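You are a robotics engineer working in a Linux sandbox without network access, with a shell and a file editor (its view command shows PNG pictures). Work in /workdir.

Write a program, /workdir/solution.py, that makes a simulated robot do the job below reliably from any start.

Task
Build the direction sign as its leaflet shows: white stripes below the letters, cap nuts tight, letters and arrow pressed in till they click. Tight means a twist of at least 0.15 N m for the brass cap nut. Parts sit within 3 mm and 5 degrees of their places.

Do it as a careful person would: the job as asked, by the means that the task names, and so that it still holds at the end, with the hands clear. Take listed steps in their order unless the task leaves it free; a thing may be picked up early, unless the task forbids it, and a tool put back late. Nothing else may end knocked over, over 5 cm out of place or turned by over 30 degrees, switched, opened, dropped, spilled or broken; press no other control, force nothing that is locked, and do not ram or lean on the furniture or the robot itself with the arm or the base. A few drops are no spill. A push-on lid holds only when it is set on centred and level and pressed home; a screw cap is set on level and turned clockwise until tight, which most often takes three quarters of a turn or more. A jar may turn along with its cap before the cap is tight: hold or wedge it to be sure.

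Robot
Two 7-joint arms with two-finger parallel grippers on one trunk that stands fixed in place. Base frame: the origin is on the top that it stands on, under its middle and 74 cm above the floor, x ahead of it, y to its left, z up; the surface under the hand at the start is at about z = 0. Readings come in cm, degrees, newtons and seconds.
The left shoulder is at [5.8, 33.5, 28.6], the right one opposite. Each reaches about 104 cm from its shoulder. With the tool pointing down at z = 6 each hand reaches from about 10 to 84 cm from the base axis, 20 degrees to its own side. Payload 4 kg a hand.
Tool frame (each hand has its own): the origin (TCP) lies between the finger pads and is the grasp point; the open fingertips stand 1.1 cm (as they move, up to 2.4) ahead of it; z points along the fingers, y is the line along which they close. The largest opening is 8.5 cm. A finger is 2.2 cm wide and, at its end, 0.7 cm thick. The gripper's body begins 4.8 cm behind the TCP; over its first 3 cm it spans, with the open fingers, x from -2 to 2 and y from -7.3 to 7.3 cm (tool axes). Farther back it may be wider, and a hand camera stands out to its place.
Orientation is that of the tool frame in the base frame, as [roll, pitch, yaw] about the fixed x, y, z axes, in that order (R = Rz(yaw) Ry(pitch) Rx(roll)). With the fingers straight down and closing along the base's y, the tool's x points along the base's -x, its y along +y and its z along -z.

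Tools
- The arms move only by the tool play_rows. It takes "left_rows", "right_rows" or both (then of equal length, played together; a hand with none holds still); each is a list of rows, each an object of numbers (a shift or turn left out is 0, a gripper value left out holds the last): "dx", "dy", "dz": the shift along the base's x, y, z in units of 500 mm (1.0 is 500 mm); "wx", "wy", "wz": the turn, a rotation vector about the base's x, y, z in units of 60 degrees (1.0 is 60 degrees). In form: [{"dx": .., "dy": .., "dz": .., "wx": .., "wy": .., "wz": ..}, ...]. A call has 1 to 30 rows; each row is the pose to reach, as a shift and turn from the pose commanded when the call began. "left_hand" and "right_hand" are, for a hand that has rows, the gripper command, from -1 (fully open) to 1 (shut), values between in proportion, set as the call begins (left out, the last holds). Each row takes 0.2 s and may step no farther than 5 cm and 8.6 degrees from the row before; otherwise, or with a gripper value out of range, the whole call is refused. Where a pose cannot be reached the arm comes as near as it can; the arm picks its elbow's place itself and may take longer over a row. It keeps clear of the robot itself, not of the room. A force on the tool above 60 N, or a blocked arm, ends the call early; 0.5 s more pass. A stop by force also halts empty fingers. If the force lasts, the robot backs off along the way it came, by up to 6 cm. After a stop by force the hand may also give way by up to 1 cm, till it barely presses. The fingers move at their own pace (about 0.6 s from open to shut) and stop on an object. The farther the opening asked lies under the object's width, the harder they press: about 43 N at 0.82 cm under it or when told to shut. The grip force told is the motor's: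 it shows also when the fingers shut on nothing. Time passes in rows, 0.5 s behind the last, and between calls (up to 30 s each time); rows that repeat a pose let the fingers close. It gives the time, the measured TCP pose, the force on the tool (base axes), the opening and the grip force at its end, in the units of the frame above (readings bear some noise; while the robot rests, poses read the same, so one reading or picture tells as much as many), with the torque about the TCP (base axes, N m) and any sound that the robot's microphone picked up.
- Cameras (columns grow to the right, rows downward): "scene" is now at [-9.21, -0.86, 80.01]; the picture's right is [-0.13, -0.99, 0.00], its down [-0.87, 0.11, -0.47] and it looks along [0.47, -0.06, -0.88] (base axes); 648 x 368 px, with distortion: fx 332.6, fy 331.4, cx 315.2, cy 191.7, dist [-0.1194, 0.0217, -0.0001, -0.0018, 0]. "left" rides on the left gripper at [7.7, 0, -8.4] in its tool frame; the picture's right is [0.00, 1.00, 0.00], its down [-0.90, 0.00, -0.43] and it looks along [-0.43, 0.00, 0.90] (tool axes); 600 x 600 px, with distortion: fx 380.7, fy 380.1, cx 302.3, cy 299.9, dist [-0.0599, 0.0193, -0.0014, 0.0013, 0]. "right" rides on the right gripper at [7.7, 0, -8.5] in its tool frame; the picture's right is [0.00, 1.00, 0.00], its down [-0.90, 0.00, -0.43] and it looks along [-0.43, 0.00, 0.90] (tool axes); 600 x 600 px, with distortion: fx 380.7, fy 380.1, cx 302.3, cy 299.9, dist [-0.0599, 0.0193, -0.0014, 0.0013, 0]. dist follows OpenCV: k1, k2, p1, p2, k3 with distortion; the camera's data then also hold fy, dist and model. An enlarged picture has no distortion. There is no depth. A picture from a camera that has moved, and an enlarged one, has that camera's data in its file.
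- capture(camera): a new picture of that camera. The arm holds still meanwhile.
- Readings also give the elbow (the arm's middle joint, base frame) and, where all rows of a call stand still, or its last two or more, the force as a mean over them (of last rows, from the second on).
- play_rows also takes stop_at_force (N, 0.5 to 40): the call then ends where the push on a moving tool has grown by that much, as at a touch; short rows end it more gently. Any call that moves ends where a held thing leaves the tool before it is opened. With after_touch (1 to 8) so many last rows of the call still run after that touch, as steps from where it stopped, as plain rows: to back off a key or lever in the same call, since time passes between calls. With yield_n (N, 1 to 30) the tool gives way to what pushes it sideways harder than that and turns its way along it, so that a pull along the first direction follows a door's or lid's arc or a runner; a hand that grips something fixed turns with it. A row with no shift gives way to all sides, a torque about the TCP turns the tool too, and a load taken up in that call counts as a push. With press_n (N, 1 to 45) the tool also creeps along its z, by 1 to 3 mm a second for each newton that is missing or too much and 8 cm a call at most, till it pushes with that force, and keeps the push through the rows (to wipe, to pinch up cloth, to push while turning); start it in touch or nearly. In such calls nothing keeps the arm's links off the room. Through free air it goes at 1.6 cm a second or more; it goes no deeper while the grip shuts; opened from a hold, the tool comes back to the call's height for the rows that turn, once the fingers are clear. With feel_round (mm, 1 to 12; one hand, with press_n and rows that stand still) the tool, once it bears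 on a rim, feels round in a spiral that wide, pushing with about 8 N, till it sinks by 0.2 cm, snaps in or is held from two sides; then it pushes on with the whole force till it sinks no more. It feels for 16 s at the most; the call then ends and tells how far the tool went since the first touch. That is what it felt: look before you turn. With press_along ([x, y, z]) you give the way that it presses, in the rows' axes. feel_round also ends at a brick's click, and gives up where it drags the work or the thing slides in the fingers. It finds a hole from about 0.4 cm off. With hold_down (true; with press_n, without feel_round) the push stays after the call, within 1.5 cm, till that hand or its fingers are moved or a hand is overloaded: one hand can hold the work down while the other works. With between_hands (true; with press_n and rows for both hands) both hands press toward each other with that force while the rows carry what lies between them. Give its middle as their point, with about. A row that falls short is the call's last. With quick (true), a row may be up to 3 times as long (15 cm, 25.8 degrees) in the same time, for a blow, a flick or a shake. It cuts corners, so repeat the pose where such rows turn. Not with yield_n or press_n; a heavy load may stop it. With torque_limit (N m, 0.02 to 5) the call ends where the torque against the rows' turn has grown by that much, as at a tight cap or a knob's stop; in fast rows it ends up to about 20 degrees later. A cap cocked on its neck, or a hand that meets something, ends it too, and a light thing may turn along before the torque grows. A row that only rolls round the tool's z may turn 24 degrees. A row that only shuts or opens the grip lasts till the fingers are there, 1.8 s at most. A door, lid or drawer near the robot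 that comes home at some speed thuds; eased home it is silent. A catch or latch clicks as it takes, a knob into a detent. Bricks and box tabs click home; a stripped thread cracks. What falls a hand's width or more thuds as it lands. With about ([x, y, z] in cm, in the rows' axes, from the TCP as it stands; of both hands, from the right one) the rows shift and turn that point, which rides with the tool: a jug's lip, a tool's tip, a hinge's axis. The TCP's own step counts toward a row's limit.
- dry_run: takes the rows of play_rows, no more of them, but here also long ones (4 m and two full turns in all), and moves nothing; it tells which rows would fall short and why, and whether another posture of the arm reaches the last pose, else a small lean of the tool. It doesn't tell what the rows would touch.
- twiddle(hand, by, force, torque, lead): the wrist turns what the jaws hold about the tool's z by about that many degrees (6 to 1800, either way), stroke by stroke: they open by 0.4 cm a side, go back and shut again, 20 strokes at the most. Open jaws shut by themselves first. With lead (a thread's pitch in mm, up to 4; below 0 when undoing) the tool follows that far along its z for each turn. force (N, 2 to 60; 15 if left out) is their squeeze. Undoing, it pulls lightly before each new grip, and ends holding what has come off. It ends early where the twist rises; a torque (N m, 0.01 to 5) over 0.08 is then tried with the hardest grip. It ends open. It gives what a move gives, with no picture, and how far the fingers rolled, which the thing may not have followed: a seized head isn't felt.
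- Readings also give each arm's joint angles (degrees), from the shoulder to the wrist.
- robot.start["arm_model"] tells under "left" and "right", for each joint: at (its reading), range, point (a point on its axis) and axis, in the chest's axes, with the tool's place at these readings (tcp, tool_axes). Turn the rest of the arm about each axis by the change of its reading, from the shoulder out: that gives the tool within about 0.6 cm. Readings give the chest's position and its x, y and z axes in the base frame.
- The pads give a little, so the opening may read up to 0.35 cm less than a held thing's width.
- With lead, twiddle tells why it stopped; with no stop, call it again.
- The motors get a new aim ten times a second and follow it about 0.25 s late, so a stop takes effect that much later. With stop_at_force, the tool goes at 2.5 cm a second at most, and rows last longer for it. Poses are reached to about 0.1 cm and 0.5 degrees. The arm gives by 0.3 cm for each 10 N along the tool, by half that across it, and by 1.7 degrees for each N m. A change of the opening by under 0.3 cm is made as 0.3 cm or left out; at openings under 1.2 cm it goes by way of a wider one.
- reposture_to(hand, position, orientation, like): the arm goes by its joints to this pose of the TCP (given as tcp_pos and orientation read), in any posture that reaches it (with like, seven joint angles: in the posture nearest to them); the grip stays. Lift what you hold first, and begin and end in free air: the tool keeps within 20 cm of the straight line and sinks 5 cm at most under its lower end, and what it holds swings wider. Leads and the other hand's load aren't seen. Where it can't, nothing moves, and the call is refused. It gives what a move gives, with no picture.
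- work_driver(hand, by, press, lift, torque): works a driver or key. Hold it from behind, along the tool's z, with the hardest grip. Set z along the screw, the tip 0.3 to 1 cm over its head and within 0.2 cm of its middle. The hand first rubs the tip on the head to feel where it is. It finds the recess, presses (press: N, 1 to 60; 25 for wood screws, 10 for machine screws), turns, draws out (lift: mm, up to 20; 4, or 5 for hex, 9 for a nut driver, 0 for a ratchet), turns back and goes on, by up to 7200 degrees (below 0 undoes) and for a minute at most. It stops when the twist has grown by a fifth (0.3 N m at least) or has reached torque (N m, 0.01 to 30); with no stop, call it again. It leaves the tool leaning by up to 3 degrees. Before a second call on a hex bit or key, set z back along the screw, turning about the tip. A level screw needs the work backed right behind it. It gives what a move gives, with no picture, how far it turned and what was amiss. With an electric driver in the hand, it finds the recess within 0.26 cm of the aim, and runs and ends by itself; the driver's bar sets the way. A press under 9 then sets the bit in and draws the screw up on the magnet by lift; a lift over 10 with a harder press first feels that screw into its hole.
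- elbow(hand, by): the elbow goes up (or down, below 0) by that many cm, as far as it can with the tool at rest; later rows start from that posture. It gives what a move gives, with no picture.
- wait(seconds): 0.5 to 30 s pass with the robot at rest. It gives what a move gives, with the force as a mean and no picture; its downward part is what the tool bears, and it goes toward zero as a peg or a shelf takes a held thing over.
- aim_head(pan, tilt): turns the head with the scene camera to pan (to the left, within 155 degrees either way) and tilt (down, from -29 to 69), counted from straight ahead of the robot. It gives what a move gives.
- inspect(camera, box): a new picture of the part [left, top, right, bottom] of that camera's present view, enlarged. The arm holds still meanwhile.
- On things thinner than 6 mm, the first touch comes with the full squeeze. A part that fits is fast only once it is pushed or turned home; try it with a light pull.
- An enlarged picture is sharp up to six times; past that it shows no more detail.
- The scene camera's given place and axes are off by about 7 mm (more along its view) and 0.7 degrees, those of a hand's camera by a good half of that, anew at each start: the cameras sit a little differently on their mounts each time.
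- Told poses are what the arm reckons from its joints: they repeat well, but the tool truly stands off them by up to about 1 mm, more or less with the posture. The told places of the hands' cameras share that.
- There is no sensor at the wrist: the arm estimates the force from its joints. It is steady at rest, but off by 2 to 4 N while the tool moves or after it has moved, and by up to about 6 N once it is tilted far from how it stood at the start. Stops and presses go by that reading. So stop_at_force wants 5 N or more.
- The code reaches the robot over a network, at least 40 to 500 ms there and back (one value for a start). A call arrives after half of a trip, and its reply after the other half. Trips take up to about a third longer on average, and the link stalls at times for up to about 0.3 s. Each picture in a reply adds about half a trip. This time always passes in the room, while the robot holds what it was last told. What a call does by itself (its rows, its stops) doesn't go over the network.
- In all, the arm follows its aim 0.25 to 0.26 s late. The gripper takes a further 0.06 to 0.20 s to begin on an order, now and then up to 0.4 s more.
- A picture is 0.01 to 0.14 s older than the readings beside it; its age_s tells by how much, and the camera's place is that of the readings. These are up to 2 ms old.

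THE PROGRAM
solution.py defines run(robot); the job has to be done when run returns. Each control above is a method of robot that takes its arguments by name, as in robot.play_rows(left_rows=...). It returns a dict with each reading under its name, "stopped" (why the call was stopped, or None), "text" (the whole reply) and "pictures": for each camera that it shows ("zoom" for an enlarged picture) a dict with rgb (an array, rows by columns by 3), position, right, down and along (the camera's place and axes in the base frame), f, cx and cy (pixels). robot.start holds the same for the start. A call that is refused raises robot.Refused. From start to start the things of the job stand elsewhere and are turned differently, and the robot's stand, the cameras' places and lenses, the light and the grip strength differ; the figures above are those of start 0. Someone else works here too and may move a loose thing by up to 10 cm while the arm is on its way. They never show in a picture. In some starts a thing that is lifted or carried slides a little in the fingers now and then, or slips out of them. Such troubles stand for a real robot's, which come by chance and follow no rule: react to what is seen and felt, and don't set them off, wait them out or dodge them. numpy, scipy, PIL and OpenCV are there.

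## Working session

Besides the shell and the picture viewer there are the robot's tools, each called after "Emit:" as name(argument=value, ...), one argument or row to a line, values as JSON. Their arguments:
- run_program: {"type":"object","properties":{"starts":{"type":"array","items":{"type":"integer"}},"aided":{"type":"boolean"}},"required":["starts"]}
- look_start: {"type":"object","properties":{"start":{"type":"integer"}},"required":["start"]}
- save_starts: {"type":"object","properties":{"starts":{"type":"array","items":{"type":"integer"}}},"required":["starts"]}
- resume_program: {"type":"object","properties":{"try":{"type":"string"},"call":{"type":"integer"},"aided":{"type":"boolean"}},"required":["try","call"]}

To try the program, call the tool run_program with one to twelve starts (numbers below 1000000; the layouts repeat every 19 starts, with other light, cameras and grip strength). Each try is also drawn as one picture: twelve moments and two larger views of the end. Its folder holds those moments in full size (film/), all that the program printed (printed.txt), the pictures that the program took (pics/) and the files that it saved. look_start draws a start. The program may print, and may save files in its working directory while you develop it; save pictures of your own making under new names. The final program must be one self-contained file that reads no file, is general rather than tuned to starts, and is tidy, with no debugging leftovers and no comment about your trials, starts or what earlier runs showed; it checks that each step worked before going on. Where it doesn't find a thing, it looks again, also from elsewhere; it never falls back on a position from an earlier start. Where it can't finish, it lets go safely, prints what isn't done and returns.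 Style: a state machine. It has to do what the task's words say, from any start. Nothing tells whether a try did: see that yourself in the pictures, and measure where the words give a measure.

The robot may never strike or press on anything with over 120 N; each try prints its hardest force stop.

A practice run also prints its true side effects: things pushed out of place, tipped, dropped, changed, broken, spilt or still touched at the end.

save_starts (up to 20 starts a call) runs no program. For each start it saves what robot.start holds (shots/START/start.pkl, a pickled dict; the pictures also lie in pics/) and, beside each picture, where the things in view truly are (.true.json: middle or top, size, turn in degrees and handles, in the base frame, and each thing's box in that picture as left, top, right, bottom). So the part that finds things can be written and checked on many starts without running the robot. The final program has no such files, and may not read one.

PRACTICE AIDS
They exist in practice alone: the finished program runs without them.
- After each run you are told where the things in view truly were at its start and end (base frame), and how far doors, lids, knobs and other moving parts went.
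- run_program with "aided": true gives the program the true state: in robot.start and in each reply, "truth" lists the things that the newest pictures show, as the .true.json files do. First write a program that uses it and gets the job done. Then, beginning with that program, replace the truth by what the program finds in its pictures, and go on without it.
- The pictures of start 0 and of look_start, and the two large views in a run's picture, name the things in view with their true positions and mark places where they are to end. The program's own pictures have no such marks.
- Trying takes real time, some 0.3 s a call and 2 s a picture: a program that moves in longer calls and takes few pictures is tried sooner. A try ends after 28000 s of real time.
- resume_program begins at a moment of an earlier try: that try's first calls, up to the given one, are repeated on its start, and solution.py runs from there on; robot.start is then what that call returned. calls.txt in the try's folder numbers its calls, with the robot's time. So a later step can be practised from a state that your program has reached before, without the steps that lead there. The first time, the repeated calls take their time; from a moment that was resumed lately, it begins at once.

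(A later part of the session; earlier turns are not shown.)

```bash
cd /workdir; cat src/10_geometry.py src/20_arm.py src/25_pictures.py
```

```text
import math

import cv2
import numpy as np
from scipy.spatial.transform import Rotation

# Lengths are in cm, angles in degrees, poses are 4 x 4 matrices in the robot's base frame.

HANDS = ("left", "right")


# ---------------------------------------------------------------- geometry

def turn(vector):
    """Rotation matrix of a rotation vector."""
    return cv2.Rodrigues(np.radians(np.asarray(vector, float)))[0]


def turn_vector(matrix):
    return Rotation.from_matrix(matrix[..., :3, :3]).as_rotvec(degrees=True)


def pose(position=(0, 0, 0), rotation=None):
    result = np.eye(4)
    result[:3, 3] = position
    if rotation is not None:
        result[:3, :3] = rotation
    return result


def spin(x=0.0, y=0.0, z=0.0):
    return pose(rotation=turn((x, y, z)))


def shift(x=0.0, y=0.0, z=0.0):
    return pose((x, y, z))


def inverse(frame):
    return pose(-frame[:3, :3].T @ frame[:3, 3], frame[:3, :3].T)


def apply(frame, points):
    return np.asarray(points, float) @ frame[:3, :3].T + frame[:3, 3]


def unit(vectors):
    vectors = np.asarray(vectors, float)
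    return vectors / np.maximum(np.linalg.norm(vectors, axis=-1, keepdims=True), 1e-9)


def heading(frame):
    return math.degrees(math.atan2(frame[1, 0], frame[0, 0]))


def angle_between(a, b):
    return math.degrees(math.acos(np.clip(unit(a) @ unit(b), -1, 1)))


def distance(a, b):
    return float(np.linalg.norm(a[:3, 3] - b[:3, 3]))


def box_gap(points, low, high):
    """Signed distance of points from an axis-parallel box."""
    outside = np.maximum(np.asarray(low) - points, points - np.asarray(high))
    return np.linalg.norm(np.maximum(outside, 0), axis=-1) + np.minimum(outside.max(axis=-1), 0)


def pointing_down(position, yaw=0.0, tilt=0.0):
    """Tool pose with the fingers down. At yaw 0 the hand camera is on the robot's side and
    looks ahead; a positive tilt raises the camera's side of the hand."""
    return pose(position) @ spin(z=yaw) @ spin(y=180) @ spin(y=tilt)


def apply_each(frames, point):
    return frames[:, :3, :3] @ np.asarray(point, float) + frames[:, :3, 3]


def tool_pose(reading, hand):
    rotation = Rotation.from_euler("xyz", reading[hand + "_orientation"], degrees=True).as_matrix()
    return pose(reading[hand + "_tcp_pos"], rotation)

def DEBUG(*a): print(*a)

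# ---------------------------------------------------------------- the arms

# Spheres (x, y, z, radius) round the hand in the tool frame; the finger pads are treated apart.
HAND_SPHERES = np.array([
    (0, 0, -24, 4.5), (0, 0, -19, 4.5), (0, 0, -15, 4.3), (0, 0, -11, 4.0), (0, 0, -7, 2.8),
    (5.6, 2.5, -15, 2.3), (5.6, -2.5, -15, 2.3), (8.2, 0, -10.5, 2.2), (-4.4, 0, -9.6, 1.7), (-4.4, 0, -11.5, 1.7),
    (0, 5.0, -6.5, 2.4), (0, -5.0, -6.5, 2.4), (0, 4.6, -3, 2.1), (0, -4.6, -3, 2.1)], float)
# Spheres along the links: (joint from, joint to, fraction, radius).
LINK_SPHERES = np.array([
    (1, 3, 0.0, 6.5), (1, 3, 0.2, 5.0), (1, 3, 0.4, 4.8), (1, 3, 0.6, 4.8), (1, 3, 0.8, 5.0),
    (3, 5, 0.0, 6.5), (3, 5, 0.25, 4.8), (3, 5, 0.5, 4.2), (3, 5, 0.75, 4.2), (3, 5, 1.0, 5.2)])
MAST_SPHERES = np.array(
    [(0, 0, 0, 5.2), (0, 0, 4, 5.0), (4, 1.2, 9, 2.4), (4, -1.2, 9, 2.4), (-5, 0, 9, 4.0), (-10, 0, 82, 8.0)]
    + [(2.3 - 0.265 * z, 0, z, 2.5) for z in range(9, 76, 3)], float)
FINGER_WIDTH, FINGER_THICKNESS, FULL_OPENING = 2.2, 0.7, 8.52


def finger_reach(opening):
    """How far the fingertips stand ahead of the TCP."""
    return math.sqrt(5.715 ** 2 - (opening / 2 - 0.55) ** 2) - 3.28


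class Arm:
    """Kinematics of one arm; the methods take many postures at once."""

    def __init__(self, name, start):
        model = start["arm_model"][name]
        chest = pose(start["chest position"], np.array(start["chest axes"]).T)
        self.name = name
        self.at = np.array(model["at"])
        self.limits = np.array(model["range"])
        self.points = apply(chest, model["point"])
        self.axes = unit(np.array(model["axis"]) @ chest[:3, :3].T)
        self.tool = chest @ pose(model["tcp"], Rotation.from_matrix(np.array(model["tool_axes"]).T).as_matrix())
        points, axes, tool = (value[0] for value in self.chain(np.zeros(7)))
        self.signs = np.sign(axes[:, 1] + axes[:, 2])
        self.shoulder = np.array([points[0, 0], points[0, 1], points[1, 2]])
        self.upper, self.fore = points[3, 2] - points[1, 2], points[5, 2] - points[3, 2]
        self.hand_length = tool[2, 3] - points[5, 2]
        self.foot_spheres = np.array([(*self.shoulder[:2], z, 4.8) for z in range(0, 25, 4)])
        self.load = np.zeros((0, 4))

    def chain(self, postures):
        """Joint points, joint axes and tool poses."""
        postures = np.atleast_2d(postures)
        count = len(postures)
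        turns = Rotation.from_rotvec(((postures - self.at)[..., None] * self.axes).reshape(-1, 3), degrees=True)
        turns = turns.as_matrix().reshape(count, 7, 3, 3)
        frame = np.tile(np.eye(4), (count, 1, 1))
        step = frame.copy()
        points, axes = np.empty((count, 7, 3)), np.empty((count, 7, 3))
        for j in range(7):
            points[:, j] = frame[:, :3, :3] @ self.points[j] + frame[:, :3, 3]
            axes[:, j] = frame[:, :3, :3] @ self.axes[j]
            step[:, :3, :3] = turns[:, j]
            step[:, :3, 3] = self.points[j] - turns[:, j] @ self.points[j]
            frame = frame @ step
        return points, axes, frame @ self.tool

    def spheres(self, postures):
        """Centres (postures x spheres x 3) and radii of the spheres round the links, hand and load."""
        points, _, tools = self.chain(postures)
        first, second = points[:, LINK_SPHERES[:, 0].astype(int)], points[:, LINK_SPHERES[:, 1].astype(int)]
        links = first + (second - first) * LINK_SPHERES[:, 2, None]
        carried = np.concatenate([HAND_SPHERES, self.load])
        hand = carried[:, :3] @ tools[:, :3, :3].transpose(0, 2, 1) + tools[:, None, :3, 3]
        return np.concatenate([links, hand], axis=1), np.r_[LINK_SPHERES[:, 3], carried[:, 3]]

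    def settle(self, postures, target):
        """Newton steps from the postures to the tool pose; also tells which of them got there."""
        postures = np.array(np.atleast_2d(postures), float)
        for step in range(7):
            points, axes, tools = self.chain(postures)
            twist = np.radians(turn_vector(target[:3, :3] @ tools[:, :3, :3].transpose(0, 2, 1)))
            error = np.c_[target[:3, 3] - tools[:, :3, 3], 30 * twist]
            reached = np.abs(error).max(axis=1) < 0.03
            if reached.all() or step == 6:
                break
            jacobian = np.concatenate([np.cross(axes, tools[:, None, :3, 3] - points), 30 * axes], axis=2)
            normal = jacobian.transpose(0, 2, 1) @ jacobian + 0.05 * np.eye(6)
            postures += np.clip(np.degrees((jacobian @ np.linalg.solve(normal, error[..., None]))[..., 0]), -20, 20)
        return postures, reached

    def follow(self, posture, poses):
        """The postures that the arm will take along a row of tool poses, or None where it cannot."""
        postures = []
        for target in poses:
            (posture,), (reached,) = self.settle(posture, target)
            if not reached or self.limit_room(posture) < 1.5:
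                return None
            postures.append(posture)
        return np.array(postures)

    def limit_room(self, postures):
        return np.minimum(postures - self.limits[:, 0], self.limits[:, 1] - postures).min(axis=-1)

    def postures_for(self, target):
        """Postures that reach a tool pose, with the elbow's swivel from its highest place."""
        line = target[:3, 3] - self.hand_length * target[:3, 2] - self.shoulder
        span = np.linalg.norm(line)
        if not 23.5 < span < self.upper + self.fore - 0.25:
            return np.zeros((0, 7)), np.zeros(0)
        line = line / span
        swivels = np.array([0, 12, -12, 25, -25, 40, -40, 55, -55, 70, -70], float)
        up = unit(np.array([0, 0, 1.0]) - line[2] * line)
        out = np.cos(np.radians(swivels))[:, None] * up + np.sin(np.radians(swivels))[:, None] * np.cross(line, up)
        rise = math.acos((self.upper ** 2 + span ** 2 - self.fore ** 2) / (2 * self.upper * span))
        bend = 180 - math.degrees(math.acos((self.upper ** 2 + self.fore ** 2 - span ** 2) / (2 * self.upper * self.fore)))
        upper, hinge = math.cos(rise) * line + math.sin(rise) * out, np.cross(out, line)
        elbow = np.stack([np.cross(hinge, upper), hinge, upper], axis=2)
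        wrist = (elbow @ turn((0, bend, 0))).transpose(0, 2, 1) @ target[:3, :3] @ turn((0, 0, 180))
        guesses = np.c_[self.euler(elbow), np.full(len(swivels), bend), self.euler(wrist)]
        behind = np.abs(guesses[:, 2]) > 95
        guesses[behind, :3] = guesses[behind, :3] * (1, -1, 1) + (180, 0, 180)
        postures, reached = self.settle((guesses * self.signs + 180) % 360 - 180, target)
        keep = reached & (self.limit_room(postures) > 2)
        return postures[keep], swivels[keep]

    @staticmethod
    def euler(matrices):
        """Angles about z, y, z."""
        return np.degrees(np.c_[np.arctan2(matrices[:, 1, 2], matrices[:, 0, 2]),
                                np.arccos(np.clip(matrices[:, 2, 2], -1, 1)),
                                np.arctan2(matrices[:, 2, 1], -matrices[:, 2, 0])])


# ---------------------------------------------------------------- pictures

class Camera:
    """A camera, with the correction of its told place that the program finds."""

    def __init__(self, name, start):
        self.name = name
        self.correction = np.eye(4)
        self.first = Picture(self, start["pictures"][name])
        self.mount = inverse(tool_pose(start, name)) @ self.first.told if name in HANDS else None

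    def on(self, tool):
        """The frame of a hand camera at a tool pose."""
        return tool @ self.mount @ self.correction

    def box_round(self, tool, point, radius):
        local = apply(inverse(self.on(tool)), point)
        centre = self.first.pixels(local[None])[0]
        size = np.array(self.first.rgb.shape[1::-1])
        half = np.clip(radius * self.first.focal[0] / max(local[2], 1) * np.linalg.norm(local) / max(local[2], 1), 50, size.min() / 2)
        centre = np.clip(centre, half, size - half)
        return (*(centre - half), *(centre + half))


class Picture:
    def __init__(self, camera, data):
        self.camera = camera
        self.rgb = np.ascontiguousarray(data["rgb"])
        axes = np.array([data["right"], data["down"], data["along"]], float).T
        self.told = pose(data["position"], Rotation.from_matrix(axes).as_matrix())
        self.focal = np.array([data["f"], data.get("fy", data["f"])])
        self.centre = np.array([data["cx"], data["cy"]])
        self.distortion = np.array(data.get("dist", np.zeros(5)), float)
        self.smoothed = {}
        self.cover = []         # shapes and poses of what stands in the view

    @property
    def frame(self):
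        return self.told @ self.camera.correction

    @property
    def eye(self):
        return self.frame[:3, 3]

    def pixels(self, local):
        """Pixels of points in the camera's frame; those behind it or far aside land off the picture."""
        depth = np.maximum(local[..., 2], 1e-3)
        x, y = np.clip(local[..., 0] / depth, -1.5, 1.5), np.clip(local[..., 1] / depth, -1.5, 1.5)
        if self.distortion.any():
            k1, k2, p1, p2, k3 = self.distortion
            r2 = x * x + y * y
            gain = 1 + r2 * (k1 + r2 * (k2 + r2 * k3))
            x, y = x * gain + 2 * p1 * x * y + p2 * (r2 + 2 * x * x), y * gain + p1 * (r2 + 2 * y * y) + 2 * p2 * x * y
        return np.stack([x, y], axis=-1) * self.focal + self.centre

    def project(self, points):
        return self.pixels(apply(inverse(self.frame), points))

    def inside(self, pixels, margin=2):
        return ((pixels > margin) & (pixels < np.array(self.rgb.shape[1::-1]) - 1 - margin)).all(axis=-1)

    def scale(self, point):
        """Pixels to the centimetre at a point."""
        return self.focal[0] / max(apply(inverse(self.frame), point)[2], 1.0)

    def sample(self, pixels, blur=0.0):
        """Colours at a two-dimensional array of pixels."""
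        blur = round(blur * 2) / 2
        if blur not in self.smoothed:
            image = self.rgb.astype(np.float32)
            self.smoothed[blur] = cv2.GaussianBlur(image, (0, 0), blur) if blur else image
        pixels = pixels.astype(np.float32)
        return cv2.remap(self.smoothed[blur], pixels[..., 0], pixels[..., 1], cv2.INTER_LINEAR,
                         borderMode=cv2.BORDER_REPLICATE)


class Plan:
    """Pictures redrawn as seen from straight above, on a level plane."""

    def __init__(self, pictures, low, high, height, scale):
        self.low, self.scale, self.height = np.array(low, float), scale, height
        columns, rows = np.ceil((np.array(high) - self.low) * scale).astype(int)
        self.rgb = np.zeros((rows, columns, 3), np.float32)
        weight = np.zeros((rows, columns), np.float32)
        coarse = self.places(np.stack(np.meshgrid(np.arange(-4, columns + 8, 4), np.arange(-4, rows + 8, 4)), axis=-1))
        fine = [(np.indices((rows, columns), np.float32)[k] + 4) / 4 for k in (1, 0)]
        for picture in pictures:
            pixels = cv2.remap(picture.project(coarse).astype(np.float32), *fine, cv2.INTER_LINEAR)
            size = np.array(picture.rgb.shape[1::-1], np.float32)
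            depth = np.minimum(pixels, size - 1 - pixels).min(axis=-1) * picture.focal[0]
            better = depth > weight
            blur = 0.4 * picture.scale(coarse.mean(axis=(0, 1))) / scale
            self.rgb[better] = picture.sample(pixels, min(blur, 3) if blur > 0.6 else 0)[better]
            weight[better] = depth[better]
        self.seen = weight > 0

    def places(self, pixels):
        xy = np.asarray(pixels) / self.scale + self.low
        return np.concatenate([xy, np.full((*xy.shape[:-1], 1), self.height)], axis=-1)

    def pixels(self, points):
        return (np.asarray(points)[..., :2] - self.low) * self.scale
```

```bash
cd /workdir; cat src/30_body.py
```

```text
# ---------------------------------------------------------------- the room

LEAFLET_WIDTH, LEAFLET_HEIGHT, LEAFLET_LEAN = 42.0, 29.7, 28.0
TRAVEL_FLOOR = 5.4          # fingertips and loads travel above this height, clear of studs and nuts


class Trouble(Exception):
    """A step did not work."""


class Room:
    """What the arms have to keep away from, as far as it has been seen."""

    def __init__(self):
        self.table = None       # lowest and highest x and y; walls stand at the far and the right edge
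        self.leaflet = None     # frame in the middle of its foot, x pointing away from the reader

    def gap(self, points):
        """Distance of points from the walls and the leaflet, less a margin."""
        gaps = np.full(points.shape[:-1], 100.0)
        if self.table is not None:
            low, high = self.table
            gaps = np.minimum(high[0] - points[..., 0], points[..., 1] - low[1]) - 2.0
        if self.leaflet is not None:
            x, y, z = np.moveaxis(apply(inverse(self.leaflet), points), -1, 0)
            lean = math.radians(LEAFLET_LEAN)
            front = np.maximum(z * math.sin(lean) - x * math.cos(lean), z - LEAFLET_HEIGHT * math.cos(lean) - 1)
            beside = np.abs(y) - LEAFLET_WIDTH / 2
            outside = np.hypot(np.maximum(front, 0), np.maximum(beside, 0))
            gaps = np.minimum(gaps, outside + np.minimum(np.maximum(front, beside), 0) - 0.8)
        return gaps


# ---------------------------------------------------------------- moving

def sphere_gaps(centres, radii, others):
    spans = np.linalg.norm(centres[:, :, None] - others[..., None, :, :3], axis=-1)
    return (spans - radii[:, None] - others[..., None, :, 3]).min(axis=(1, 2))


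def subdivide(start, poses, step=4.8):
    """Poses from start through the given ones, no farther apart than a row may be."""
    rows = []
    for target in poses:
        offset, twist = target[:3, 3] - start[:3, 3], turn_vector(target[:3, :3] @ start[:3, :3].T)
        count = max(1, math.ceil(max(np.linalg.norm(offset) / step, np.linalg.norm(twist) / 8.3)))
        rows += [pose(start[:3, 3] + offset * k / count, turn(twist * k / count) @ start[:3, :3])
                 for k in range(1, count + 1)]
        start = target
    return rows


class Body:
    """The robot: its readings, safe movements and pictures. One arm works while the other is parked."""

    def __init__(self, robot):
        self.robot = robot
        self.reading = robot.start
        self.arms = {hand: Arm(hand, robot.start) for hand in HANDS}
        self.room = Room()
        self.parked = set()
        self.random = np.random.default_rng(0)
        self.cameras = {name: Camera(name, robot.start) for name in ("scene",) + HANDS}

    def tool(self, hand):
        return tool_pose(self.reading, hand)

    def posture(self, hand):
        return np.array(self.reading[hand + "_joint angles"])

    def opening(self, hand):
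        return self.reading[hand + "_gripper_width"]

    def force(self, hand):
        return np.array(self.reading[hand + "_force"])

    def call(self, control, **arguments):
        try:
            self.reading = getattr(self.robot, control)(**arguments)
        except self.robot.Refused as refusal:
            raise Trouble(f"{control} was refused: {refusal}")
        return self.reading

    def parking(self, hand):
        return np.array([0, -25, 0, 75, 0, 108, np.clip(self.posture(hand)[6], -150, 150)], float)

    def clearance(self, hand, postures, floor=None, other_parked=True):
        """For each posture, the room left to the table, the furniture and the robot itself."""
        arm = self.arms[hand]
        other = HANDS[hand == "left"]
        centres, radii = arm.spheres(postures)
        others, other_radii = self.arms[other].spheres(
            self.parking(other) if other_parked and other not in self.parked else self.posture(other))
        robot = np.concatenate([MAST_SPHERES, self.arms[other].foot_spheres, np.c_[others[0], other_radii]])
        upper_arm = np.concatenate([centres[:, :4], np.broadcast_to(radii[:4, None], (len(centres), 4, 1))], axis=2)
        links, hand_end = len(LINK_SPHERES), len(LINK_SPHERES) + len(HAND_SPHERES)
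        gaps = [(self.room.gap(centres) - radii)[:, 1:].min(axis=1),
                (centres[:, :hand_end, 2] - radii[:hand_end]).min(axis=1),
                (centres[:, 1:links, 2] - radii[1:links]).min(axis=1) - TRAVEL_FLOOR,
                sphere_gaps(centres[:, 1:], radii[1:], robot) - 1.0,
                sphere_gaps(centres[:, links - 2:], radii[links - 2:], arm.foot_spheres) - 1.0,
                sphere_gaps(centres[:, links - 1:], radii[links - 1:], upper_arm) - 1.0]
        if floor is not None:
            tips = apply_each(arm.chain(postures)[2], (0, 0, 2.5))[:, 2]
            gaps += [tips - floor, (centres[:, links:, 2] - np.minimum(radii[links:], 1.5)).min(axis=1) - floor]
        return np.min(gaps, axis=0)

    def reach(self, hand, poses):
        """The best posture at the first pose from which the hand gets to all of them, and its cost."""
        arm = self.arms[hand]
        postures, swivels = arm.postures_for(poses[0])
        if not len(postures):
            return None, math.inf
        costs, reached = np.abs(swivels) / 25, np.ones(len(postures), bool)
        later = postures
        for target in poses:
            later, there = arm.settle(later, target)
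            clearance, room = self.clearance(hand, later), arm.limit_room(later)
            reached &= there & (clearance > 0) & (room > 2)
            costs += (np.maximum(12 - room, 0) / 4 + np.maximum(1.5 - clearance, 0) / 2) / len(poses)
            if not reached.any():
                return None, math.inf
        best = np.argmin(np.where(reached, costs, math.inf))
        return postures[best], costs[best]

    def play(self, hand, poses, opening=None, **options):
        """Plays tool poses as rows; returns why it stopped early, if it did."""
        for first in range(0, len(poses), 30):
            start, rows = self.tool(hand), []
            for target in poses[first:first + 30]:
                offset = (target[:3, 3] - start[:3, 3]) / 50
                twist = turn_vector(target[:3, :3] @ start[:3, :3].T) / 60
                rows.append(dict(zip(("dx", "dy", "dz", "wx", "wy", "wz"), map(float, (*offset, *twist)))))
            if opening is not None:
                options[hand + "_hand"] = float(np.clip(1 - 2 * opening / FULL_OPENING, -1, 1))
            if self.call("play_rows", **{hand + "_rows": rows}, **options)["stopped"]:
                return self.reading["stopped"]
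        return None

    def grip(self, hand, opening, rows=3):
        self.play(hand, [self.tool(hand)] * rows, opening)
        return self.opening(hand)

    def line(self, hand, *poses, step=4.0, opening=None, **options):
        """Moves straight through the poses; returns why it stopped early, if it did."""
        return self.play(hand, subdivide(self.tool(hand), poses, step), opening, **options)

    def move(self, hand, *poses, step=4.0, opening=None):
        """Moves straight through the poses, which have to be reached."""
        stopped = self.line(hand, *poses, step=step, opening=opening)
        if stopped or distance(self.tool(hand), poses[-1]) > 0.6:
            raise Trouble(f"the {hand} hand fell short of its pose: {stopped or 'out of reach'}")

    def trim(self, hand, target, within=0.025):
        """Takes out what is left between the tool and a pose that it has nearly reached."""
        for _ in range(3):
            if distance(self.tool(hand), target) < within:
                break
            self.line(hand, target)

    def can_follow(self, hand, poses, floor=None, margin=0.0):
        postures = self.arms[hand].follow(self.posture(hand), subdivide(self.tool(hand), poses))
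        return postures is not None and self.clearance(hand, postures, floor, False).min() > margin

    def reposture(self, hand, posture):
        target = self.arms[hand].chain(posture)[2][0]
        angles = Rotation.from_matrix(target[:3, :3]).as_euler("xyz", degrees=True)
        reply = self.call("reposture_to", hand=hand, position=target[:3, 3].tolist(),
                          orientation=angles.tolist(), like=posture.tolist())
        if reply["stopped"]:
            raise Trouble(f"the {hand} arm was stopped: {reply['stopped']}")

    @staticmethod
    def between(first, second, step=3.0):
        return np.linspace(first, second, 2 + int(np.abs(second - first).max() / step))

    def joint_path(self, hand, goal):
        """Postures to pass on a clear way to the goal posture."""
        start = self.posture(hand)
        least = min(0.0, *(self.clearance(hand, np.array([start, goal]), TRAVEL_FLOOR, False) - 0.1))

        def clear(first, second):
            return self.clearance(hand, self.between(first, second), TRAVEL_FLOOR, False).min() > least

        if clear(start, goal):
            return [goal]
        raised = np.array([0, -8, 0, -4, 0, 12, 0.0])
        drawn_in = np.array([0, 8, 0, 118, 0, 54, 0.0])
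        own = np.array([1, 0, 0, 0, 0, 0, 1])
        vias = [(start + goal) / 2 + k * raised for k in (0.5, 1, 2)]
        for end in (start, goal, (start + goal) / 2):
            vias += [end + k * raised for k in (0.5, 1.5)] + [own * end + drawn_in + k * raised for k in (0, 1.5)]
        for _ in range(60):
            middle = start + (goal - start) * self.random.uniform(size=7)
            vias.append(middle + self.random.uniform(0, 2.5) * raised + self.random.normal(size=7) * (20, 6, 15, 8, 10, 6, 25))
        vias = np.array(vias)
        vias = vias[(self.arms[hand].limit_room(vias) > 3) & (self.clearance(hand, vias, TRAVEL_FLOOR, False) > 0.5)]
        lengths = np.linalg.norm(vias - start, axis=1) + np.linalg.norm(vias - goal, axis=1)
        leaving, arriving = [], []
        for via in vias[np.argsort(lengths)]:
            leaves, arrives = clear(start, via), clear(via, goal)
            if leaves and arrives:
                return [via, goal]
            leaving += [via] * bool(leaves)
            arriving += [via] * bool(arrives)
        for first in leaving[:8]:
            for second in arriving[:8]:
                if clear(first, second):
                    return [first, second, goal]
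        raise Trouble(f"no clear way for the {hand} arm")

    def go_to_posture(self, hand, goal, opening=None):
        """Follows a clear joint path: by rows where the arm keeps to it by itself, else by its joints."""
        arm = self.arms[hand]
        for via in self.joint_path(hand, goal):
            tools = arm.chain(self.between(self.posture(hand), via, 0.5))[2]
            poses = [self.tool(hand)]
            for tool, ahead in zip(tools, tools[1:]):
                if distance(poses[-1], ahead) > 4.7 or np.linalg.norm(turn_vector(inverse(poses[-1]) @ ahead)) > 8.2:
                    poses.append(tool)
            poses = poses[1:] + [tools[-1]]
            planned = self.clearance(hand, self.between(self.posture(hand), via), None, False).min()
            postures = arm.follow(self.posture(hand), poses)
            if (postures is not None and arm.limit_room(postures).min() > min(8, arm.limit_room(self.posture(hand)))
                    and np.abs(postures[-1] - via).max() < 60
                    and self.clearance(hand, postures, None, False).min() > min(planned - 0.2, 3.0)):
                stopped = self.play(hand, subdivide(self.tool(hand), poses), opening)
                DEBUG("rows", hand, len(poses), "want", via.round(), "pred", postures[-1].round(), "got", self.posture(hand).round())
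                if stopped:
                    raise Trouble(f"the {hand} arm was stopped: {stopped}")
                if distance(self.tool(hand), poses[-1]) < 0.5:
                    continue
            DEBUG("reposture", hand, self.posture(hand).round(), via.round())
            self.reposture(hand, via)

    def rise(self, hand):
        """Lifts the hand straight up to where it may travel."""
        centres, radii = self.arms[hand].spheres(self.posture(hand))
        lowest = min(apply(self.tool(hand), (0, 0, 2.5))[2], (centres[0, :, 2] - np.minimum(radii, 1.5)).min())
        if lowest < TRAVEL_FLOOR:
            self.line(hand, shift(z=TRAVEL_FLOOR + 0.5 - lowest) @ self.tool(hand))

    def park(self, hand):
        if hand not in self.parked:
            self.rise(hand)
            self.go_to_posture(hand, self.parking(hand))
            self.parked.add(hand)

    def travel(self, hand, target, then=(), opening=None):
        """Goes to a pose in free air, in a posture from which the poses in `then` can be reached."""
        self.park(HANDS[hand == "left"])
        self.parked.discard(hand)
        self.rise(hand)
        poses = [target, *then]
        near = distance(self.tool(hand), target) < 15
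        if near and self.can_follow(hand, poses) and self.can_follow(hand, [target], TRAVEL_FLOOR - 0.5):
            self.move(hand, target, opening=opening)
            return
        posture, _ = self.reach(hand, poses)
        if posture is None:
            raise Trouble(f"the {hand} hand cannot reach its pose")
        self.go_to_posture(hand, posture, opening)
        if then and not self.can_follow(hand, poses):
            self.reposture(hand, posture)
        if opening is not None and abs(self.opening(hand) - opening) > 0.3:
            self.grip(hand, opening)

    def picture(self, name, box=None):
        camera = self.cameras[name]
        if box is None:
            return Picture(camera, self.robot.capture(camera=name)["pictures"][name])
        return Picture(camera, self.robot.inspect(camera=name, box=[int(v) for v in box])["pictures"]["zoom"])

    def view_of(self, hand, point, radius):
        """An enlarged picture of the ball round a point, from where the hand camera is."""
        return self.picture(hand, self.cameras[hand].box_round(self.tool(hand), point, radius))
```

```bash
cd /workdir; cat src/40_shapes.py src/45_fitting.py; cat dev/t.py dev/t1.py dev/mont.py
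```

```text
# ---------------------------------------------------------------- the shapes of the parts

UP = np.array([0, 0, 1.0])


def circle(radius, centre=(0, 0), corners=32):
    angles = np.arange(corners) * 2 * math.pi / corners
    return np.c_[np.cos(angles), np.sin(angles)] * radius + centre


def rectangle(length, width, centre=(0, 0)):
    return np.array([(-1, -1), (1, -1), (1, 1), (-1, 1)]) * (length / 2, width / 2) + centre


def mirrored(half, axis):
    """The outline made of a half and its mirror image."""
    half = np.array(half, float)
    other = half[::-1] * ((-1, 1) if axis == "y" else (1, -1))
    return np.array([*half, *(point for point in other if not np.isclose(half, point).all(axis=1).any())])


def along_outline(outline, spacing):
    """Evenly spread points on an outline, with the outline's direction at each."""
    points, directions = [], []
    for start, end in zip(outline, np.roll(outline, -1, axis=0)):
        count = max(1, round(np.linalg.norm(end - start) / spacing))
        points.append(start + (end - start) * (np.arange(count)[:, None] + 0.5) / count)
        directions.append(np.tile(unit(end - start), (count, 1)))
    return np.concatenate(points), np.concatenate(directions)


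class Prism:
    """An anticlockwise outline drawn up from bottom to top, with outlines marked on its top."""

    def __init__(self, outline, bottom, top, spacing=0.15, marks=(), ends=(True, True)):
        self.outline, self.bottom, self.top = np.array(outline, float), bottom, top
        self.low, self.high = self.outline.min(axis=0), self.outline.max(axis=0)
        self.cell = (self.high - self.low + 2).max() / 300
        columns, rows = np.ceil((self.high - self.low + 2) / self.cell).astype(int)
        inside = np.zeros((rows, columns), np.uint8)
        cv2.fillPoly(inside, [np.round((self.outline - self.low + 1) / self.cell * 16).astype(np.int32)], 1, shift=4)
        self.field = self.cell * (cv2.distanceTransform(1 - inside, cv2.DIST_L2, 5)
                                  - np.maximum(cv2.distanceTransform(inside, cv2.DIST_L2, 5) - 1, 0))
        rows = []

        def add(points, directions, one_face, other_face, sharp):
            rows.append(np.column_stack([np.broadcast_to(value, (len(points), 3)) for value in
                                         (points, directions, one_face, other_face)] + [np.full(len(points), sharp)]))

        points, directions = (np.pad(value, ((0, 0), (0, 1))) for value in along_outline(self.outline, spacing))
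        for height, face, shown in zip((bottom, top), (-UP, UP), ends):
            if shown:
                add(points + height * UP, directions, np.cross(directions, UP), face, True)
        normals = np.cross(np.pad(unit(np.roll(self.outline, -1, axis=0) - self.outline), ((0, 0), (0, 1))), UP)
        count = max(1, round((top - bottom) / min(spacing, 0.25)))
        heights = bottom + (top - bottom) * (np.arange(count) + 0.5) / count
        for corner, before, after in zip(self.outline, np.roll(normals, 1, axis=0), normals):
            add(np.c_[np.tile(corner, (count, 1)), heights], UP, before, after, before @ after < 0.9)
        for mark in marks:
            points, directions = (np.pad(value, ((0, 0), (0, 1))) for value in along_outline(np.array(mark), spacing))
            add(points + top * UP, directions, UP, UP, True)
        self.edges = np.concatenate(rows)

    def across(self, points):
        """Signed distance from the outline."""
        index = np.round((points[..., :2] - self.low + 1) / self.cell)
        within = np.clip(index, 0, np.array(self.field.shape[::-1]) - 1).astype(int)
        return self.field[within[..., 1], within[..., 0]] + np.linalg.norm(index - within, axis=-1) * self.cell

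    def gap(self, points):
        across, beyond = self.across(points), np.maximum(self.bottom - points[..., 2], points[..., 2] - self.top)
        return np.hypot(np.maximum(across, 0), np.maximum(beyond, 0)) + np.minimum(np.maximum(across, beyond), 0)

    def hides(self, points, eye, grow=0.0):
        """Which points the prism, grown by so much, hides from the eye."""
        rays = eye - points
        rays[np.abs(rays) < 1e-6] = 1e-6
        low, high = np.r_[self.low, self.bottom + 0.01] - grow, np.r_[self.high, self.top - 0.01] + grow
        first, second = (low - points) / rays, (high - points) / rays
        enter, leave = np.maximum(np.minimum(first, second).max(axis=1), 0), np.maximum(first, second).min(axis=1)
        hidden = leave > enter
        steps = enter[hidden, None] + (leave - enter)[hidden, None] * np.linspace(0.03, 0.97, 9)
        passed = points[hidden, None] + steps[..., None] * rays[hidden, None]
        hidden[hidden] = self.across(passed).min(axis=1) < grow - 0.02 - self.cell / 2
        return hidden


class Shape:
    """A rigid thing made of prisms. Its origin is on its underside."""

    def __init__(self, *prisms):
        self.prisms = prisms
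        self.edges = np.concatenate([prism.edges for prism in prisms])
        self.corners = np.concatenate([np.c_[prism.outline, np.full(len(prism.outline), height)]
                                       for prism in prisms for height in (prism.bottom, prism.top)])
        self.outline, self.top = prisms[0].outline, prisms[0].top
        self.middle = np.array([0, 0, (prisms[0].bottom + self.top) / 2])
        self.radius = np.linalg.norm(self.corners - self.middle, axis=1).max()

    def gap(self, points):
        return np.min([prism.gap(points) for prism in self.prisms], axis=0)

    def hides(self, points, eye, grow=0.0):
        return np.any([prism.hides(points, eye, grow) for prism in self.prisms], axis=0)

    def edges_seen_from(self, eye):
        """Points on the edges that show from a place, and the edges' directions."""
        rays = unit(eye - self.edges[:, :3])
        one, other = (np.sum(rays * self.edges[:, k:k + 3], axis=1) for k in (6, 9))
        edges = self.edges[np.where(self.edges[:, 12] > 0, np.maximum(one, other) > 0.1, one * other < 0)]
        edges = edges[~self.hides(edges[:, :3], eye)]
        return edges[:, :3], edges[:, 3:6]


PLATE_TOP, STUD_TOP, BARREL_HEIGHT, SLAT_THICKNESS, NUT_HEIGHT = 0.8, 4.3, 1.8, 0.6, 1.4
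LETTER_THICKNESS, PIN_LENGTH, BOARD_TOP, REST_TOP = 1.2, 0.8, 1.4, 1.6
STUD_ALONG, ROW_ACROSS = 12.2, {"green": 4.0, "blue": -4.0}
STUDS = [(along, across) for across in ROW_ACROSS.values() for along in (-STUD_ALONG, STUD_ALONG)]

# For each letter: its slat, its place along the slat, its two pins and its outline.
LETTERS = {
    "E": ("green", -5.55, [(-1.05, 1.5), (0.8, -1.65)],
          mirrored([(-1.5, -2.1), (1.5, -2.1), (1.5, -1.2), (-0.6, -1.2), (-0.6, -0.45), (1.2, -0.45)], "x")),
    "X": ("green", -1.25, [(-0.82, -1.5), (0.82, 1.5)],
          mirrored([(0, -1.0), (0.6, -2.1), (1.7, -2.1), (0.55, 0), (1.7, 2.1), (0.6, 2.1), (0, 1.0)], "y")),
    "I": ("green", 2.15, [(0, -1.4), (0, 1.4)], rectangle(1.2, 4.2)),
    "T": ("green", 5.45, [(-1.0, 1.65), (0, -1.5)],
          mirrored([(0.45, -2.1), (0.45, 1.2), (1.6, 1.2), (1.6, 2.1)], "y")),
    "W": ("blue", -5.3, [(-1.8, 1.5), (1.2, -1.4)],
          mirrored([(0, 0.5), (0.65, -2.1), (1.75, -2.1), (2.6, 2.1), (1.6, 2.1), (1.15, 0), (0.5, 2.1)], "y")),
    "C": ("blue", 0.0, [(-1.05, -0.6), (1.0, 1.65)],
          mirrored([(-1.6, -1.3), (-0.8, -2.1), (1.6, -2.1), (1.6, -1.2), (-0.4, -1.2), (-0.7, -0.9)], "x")),
    "arrow": ("blue", 5.3, [(-1.4, 0), (1.7, 0)],
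              mirrored([(-2.6, -0.6), (0.2, -0.6), (0.2, -1.9), (2.6, 0)], "x")),
}
BOARD_HOLES = [(-10.7, -3.85), (-8.5, -5.9), (-3.65, -6.2), (1.2, -5.8), (4.35, -3.95), (-8.5, 4.0), (-5.15, 3.85),
               (-3.65, -3.1), (-2.15, 2.2), (1.45, 1.9), (7.95, 3.0), (10.8, 3.0), (4.35, 4.95)]


def slat_shape(colour):
    marks = [circle(0.35, (along, 0), 16) for along in (-STUD_ALONG, STUD_ALONG)] + [rectangle(21, 0.35, (0, -2.45))]
    marks += [circle(0.235, (place + x, y), 12) for slat, place, pins, _ in LETTERS.values() if slat == colour for x, y in pins]
    return Shape(Prism(rectangle(28, 5.8), 0, SLAT_THICKNESS, 0.4, marks))


def letter_shape(pins, outline):
    return Shape(Prism(outline, 0, LETTER_THICKNESS),
                 *(Prism(circle(0.2, pin, 20), -0.5, 0, 0.1, ends=(False, False)) for pin in pins),
                 *(Prism(circle(0.12, pin, 20), -PIN_LENGTH, -0.65, 0.2, ends=(False, False)) for pin in pins))


SHAPES = {name: letter_shape(pins, outline) for name, (_, _, pins, outline) in LETTERS.items()}
SHAPES.update(
    green=slat_shape("green"), blue=slat_shape("blue"),
    barrel=Shape(Prism(circle(0.9), 0, BARREL_HEIGHT, marks=[circle(0.33, corners=20)])),
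    nut=Shape(Prism(circle(1.095, corners=40), 0, NUT_HEIGHT)),
    board=Shape(Prism(rectangle(28, 16), 0, BOARD_TOP, 0.6, [circle(0.34, hole, 12) for hole in BOARD_HOLES])),
    plate=Shape(Prism(rectangle(31, 18), 0, PLATE_TOP, 0.6),
                *(Prism(circle(0.29, stud, 20), PLATE_TOP, STUD_TOP - 0.1, ends=(False, True)) for stud in STUDS)))


# ---------------------------------------------------------------- fitting shapes to pictures

FREE = (5, 5, 5, 60, 60, 60)                # how far a fit may leave its guess: x, y, z and the turns about them
LEVEL = (5, 5, 0.1, 0.3, 0.3, 60)
COARSE_TO_FINE = (0.3, 0.2, 0.13, 0.08, 0.05, 0.03, 0.02)


class Edges:
    """The colour edges that a picture shows near the edges of a shape at a pose."""

    def __init__(self, picture, shape, frame, reach, cover=()):
        self.picture = picture
        eye = picture.eye
        local, directions = shape.edges_seen_from(apply(inverse(frame), eye))
        points = apply(frame, local)
        pixels = picture.project(points)
        along = (picture.project(points + 0.01 * directions @ frame[:3, :3].T) - pixels) * 100
        self.scale = picture.scale(points.mean(axis=0)) if len(points) else 1.0
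        keep = picture.inside(pixels, 4) & (np.linalg.norm(along, axis=1) > 0.25 * self.scale)
        for other, place in (*cover, *picture.cover):
            back = inverse(place)
            keep[keep] = ~other.hides(apply(back, points[keep]), apply(back, eye), 0.08)
        self.local, self.pixels, along = local[keep], pixels[keep], unit(along[keep])
        self.normals = along[:, ::-1] * (1, -1)
        self.width = max(reach * self.scale, 0.7)
        if not len(self.local):
            self.offsets = self.strengths = np.zeros((0, 1))
            return
        step = max(0.5, self.width / 6)
        offsets = np.arange(-17, 18) * step
        lines = self.pixels[:, None] + offsets[:, None] * self.normals[:, None]
        blur = float(np.clip(step, 1.0, 2.5))
        colours = sum(picture.sample(lines + k * blur * along[:, None], blur) for k in (-1.5, 0, 1.5)) / 3
        slope = np.linalg.norm(colours[:, 2:] - colours[:, :-2], axis=2) / (2 * step) * math.hypot(blur, 0.8)
        slope = slope / (25 + 0.5 * colours[:, 1:-1].mean(axis=2))
        before, peak, after = slope[:, :-2], slope[:, 1:-1], slope[:, 2:]
        self.offsets = offsets[2:-2] + step * np.clip((after - before) / np.maximum(2 * (2 * peak - before - after), 1e-9), -0.5, 0.5)
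        self.strengths = np.where((peak >= before) & (peak > after), peak ** 2 / (peak ** 2 + 0.05 ** 2), 0)

    def match(self, frame):
        """The points, how far the picture's edges lie from them in pixels, and how sure that is."""
        points = apply(frame, self.local)
        moved = np.sum((self.picture.project(points) - self.pixels) * self.normals, axis=1)
        apart = self.offsets - moved[:, None]
        weights = self.strengths * np.exp(-0.5 * (apart / self.width) ** 2)
        total = weights.sum(axis=1)
        return points, (weights * apart).sum(axis=1) / np.maximum(total, 1e-9), np.minimum(total, 1)

    def slopes(self, points):
        """How the points' pixels move along the normals as the points move."""
        view = self.picture.frame
        local = apply(inverse(view), points)
        across = self.normals * self.picture.focal / local[:, 2:]
        return np.c_[across, -np.sum(across * local[:, :2], axis=1) / local[:, 2]] @ view[:3, :3].T


def twist_rows(slopes, points, frame):
    """Slopes by a shift and a turn in a frame's own axes."""
    rotation = frame[:3, :3]
    return np.c_[slopes @ rotation, np.cross(points - frame[:3, 3], slopes) @ rotation * math.pi / 180]


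def twist_between(first, second):
    change = inverse(first) @ second
    return np.r_[change[:3, 3], np.degrees(cv2.Rodrigues(change[:3, :3])[0][:, 0])]


def twisted(frame, twist):
    return frame @ pose(twist[:3], turn(twist[3:]))


def adjust(items, pictures, reaches=COARSE_TO_FINE, camera=None, cover=()):
    """Fits (shape, guess, freedom) items to the pictures, and with them a camera's correction if one
    is given. Returns the poses."""
    guesses = [guess for _, guess, _ in items] + ([np.eye(4)] if camera else [])
    frames = guesses[:len(items)] + ([camera.correction] if camera else [])
    stiffness = 1 / np.concatenate([freedom for _, _, freedom in items] + ([(1, 1, 1, 1, 1, 1)] if camera else [])) ** 2
    for reach in reaches:
        found = [(k, Edges(picture, item[0], frames[k], reach, cover)) for k, item in enumerate(items) for picture in pictures]
        for _ in range(3):
            normal = np.diag(stiffness)
            pull = -stiffness * np.concatenate([twist_between(*pair) for pair in zip(guesses, frames)])
            for k, edges in found:
                points, apart, sure = edges.match(frames[k])
                slopes = edges.slopes(points)
                rows = np.zeros((len(points), len(pull)))
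                rows[:, 6 * k:6 * k + 6] = twist_rows(slopes, points, frames[k])
                if camera:
                    rows[:, -6:] = -twist_rows(slopes, points, edges.picture.frame)
                weights = sure / (1.5 * edges.width) ** 2
                normal += rows.T @ (rows * weights[:, None])
                pull += rows.T @ (apart * weights)
            change = np.linalg.solve(normal, pull).reshape(-1, 6)
            frames = [twisted(frame, twist) for frame, twist in zip(frames, change)]
            if camera:
                camera.correction = frames[-1]
    return frames[:len(items)]


def support(shape, frame, pictures, cover=(), reach=0.03):
    """How much of a shape's edges the pictures bear out, from 0 to 1."""
    shares = []
    for picture in pictures:
        sure = Edges(picture, shape, frame, reach, cover).match(frame)[2]
        shares.append(sure.sum() / max(len(sure), 25))
    return float(np.mean(shares))


def fit(shape, guess, pictures, freedom=FREE, reaches=COARSE_TO_FINE, cover=()):
    frame, = adjust([(shape, guess, np.array(freedom, float))], pictures, reaches, cover=cover)
    return frame, support(shape, frame, pictures, cover)

from sol import *
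from mont import mont
import pickle,time,json
np.set_printoptions(precision=3,suppress=True,linewidth=170)
def draw(pic,items,cover=()):
    im=pic.rgb.copy()
    for sh,T in items:
        e=Edges(pic,sh,T,0.03,cover); s=e.match(T)[2]
        for (u,v),w in zip(e.pixels,s): cv2.circle(im,(int(u*16),int(v*16)),24,(0,200,0) if w>.5 else (255,0,0),-1,cv2.LINE_AA,4)
    return im
def cams(start,cal=True):
    C={n:Camera(n,start) for n in ('scene','left','right')}
    if cal:
        C['right'].correction=twisted(np.eye(4),np.array([-0.087,-0.009,0.735,-0.636,-0.145,-0.537])); C['left'].correction=twisted(np.eye(4),np.array([0.036,0.083,0.194,-0.177,0.09,0.239]))
    return C
def fmt(T): return f"{T[:3,3]} yaw {heading(T):.1f} tilt {angle_between(T[:3,2],UP):.1f}"
from t import *
st=pickle.load(open('../shots/0/start.pkl','rb')); C=cams(st)
S=pickle.load(open('../runs/005_start0/S.pkl','rb'))
ims=[]
for n,cam,keys,g in (('E','left',['e_top','e_side'],shift(61.9,26.9,.8)@spin(z=-113)),('X','left',['x_top','x_side'],shift(34.1,41.6,.8)@spin(z=-93)),
   ('I','left',['i_top','i_side'],shift(48.7,37,.6)@spin(z=139)@spin(y=-90)@shift(z=-.2)),('T','left',['t_top','t_side'],shift(47.3,7.8,.6)@spin(z=86)@spin(y=18)),
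   ('W','left',['w_top','w_side'],shift(27.6,11.8,.7)@spin(z=-150)@spin(-9,9)),('nut','right',['nut_top','nut_side'],shift(40.3,-32.3,0)),('barrel','right',['barrel_top','barrel_side'],shift(47.1,-7,0))):
    P=[Picture(C[cam],S[k]) for k in keys]; t=time.time(); T,s=fit(SHAPES[n],g,P); print(n,fmt(T),round(s,2),round(time.time()-t,2),apply(T,SHAPES[n].corners)[:,2].min().round(3))
    ims+=[draw(p,[(SHAPES[n],T)]) for p in P]
for n,cam,keys,g in (('green','right',['green0','green1','green2','green3','slats'],shift(37.2,-38,1.6)),('plate','right',['plate','studa0','studb0','studa1','studb1','studa3','studb3'],shift(33.3,-9.1)@spin(z=-91))):
    P=[Picture(C[cam],S[k]) for k in keys]; t=time.time(); T,s=fit(SHAPES[n],g,P); print(n,fmt(T),round(s,2),round(time.time()-t,2))
    ims+=[draw(p,[(SHAPES[n],T)]) for p in P[:1]]
mont(ims,'../view/a.png',4,400)
import cv2,numpy as np
def mont(ims,out,cols=3,size=500,labels=None):
    L=[]
    for i,im in enumerate(ims):
        h,w=im.shape[:2]; k=size/max(h,w)
        t=np.zeros((size,size,3),np.uint8); r=cv2.resize(im,(int(w*k),int(h*k)),interpolation=cv2.INTER_AREA if k<1 else cv2.INTER_CUBIC)
        t[:r.shape[0],:r.shape[1]]=r if r.ndim==3 else r[...,None]
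        if labels: cv2.putText(t,str(labels[i]),(4,18),0,.55,(255,0,255),2)
        L.append(t)
    while len(L)%cols: L.append(np.zeros_like(L[0]))
    cv2.imwrite(out,np.vstack([np.hstack(L[i:i+cols]) for i in range(0,len(L),cols)])[:,:,::-1])
```

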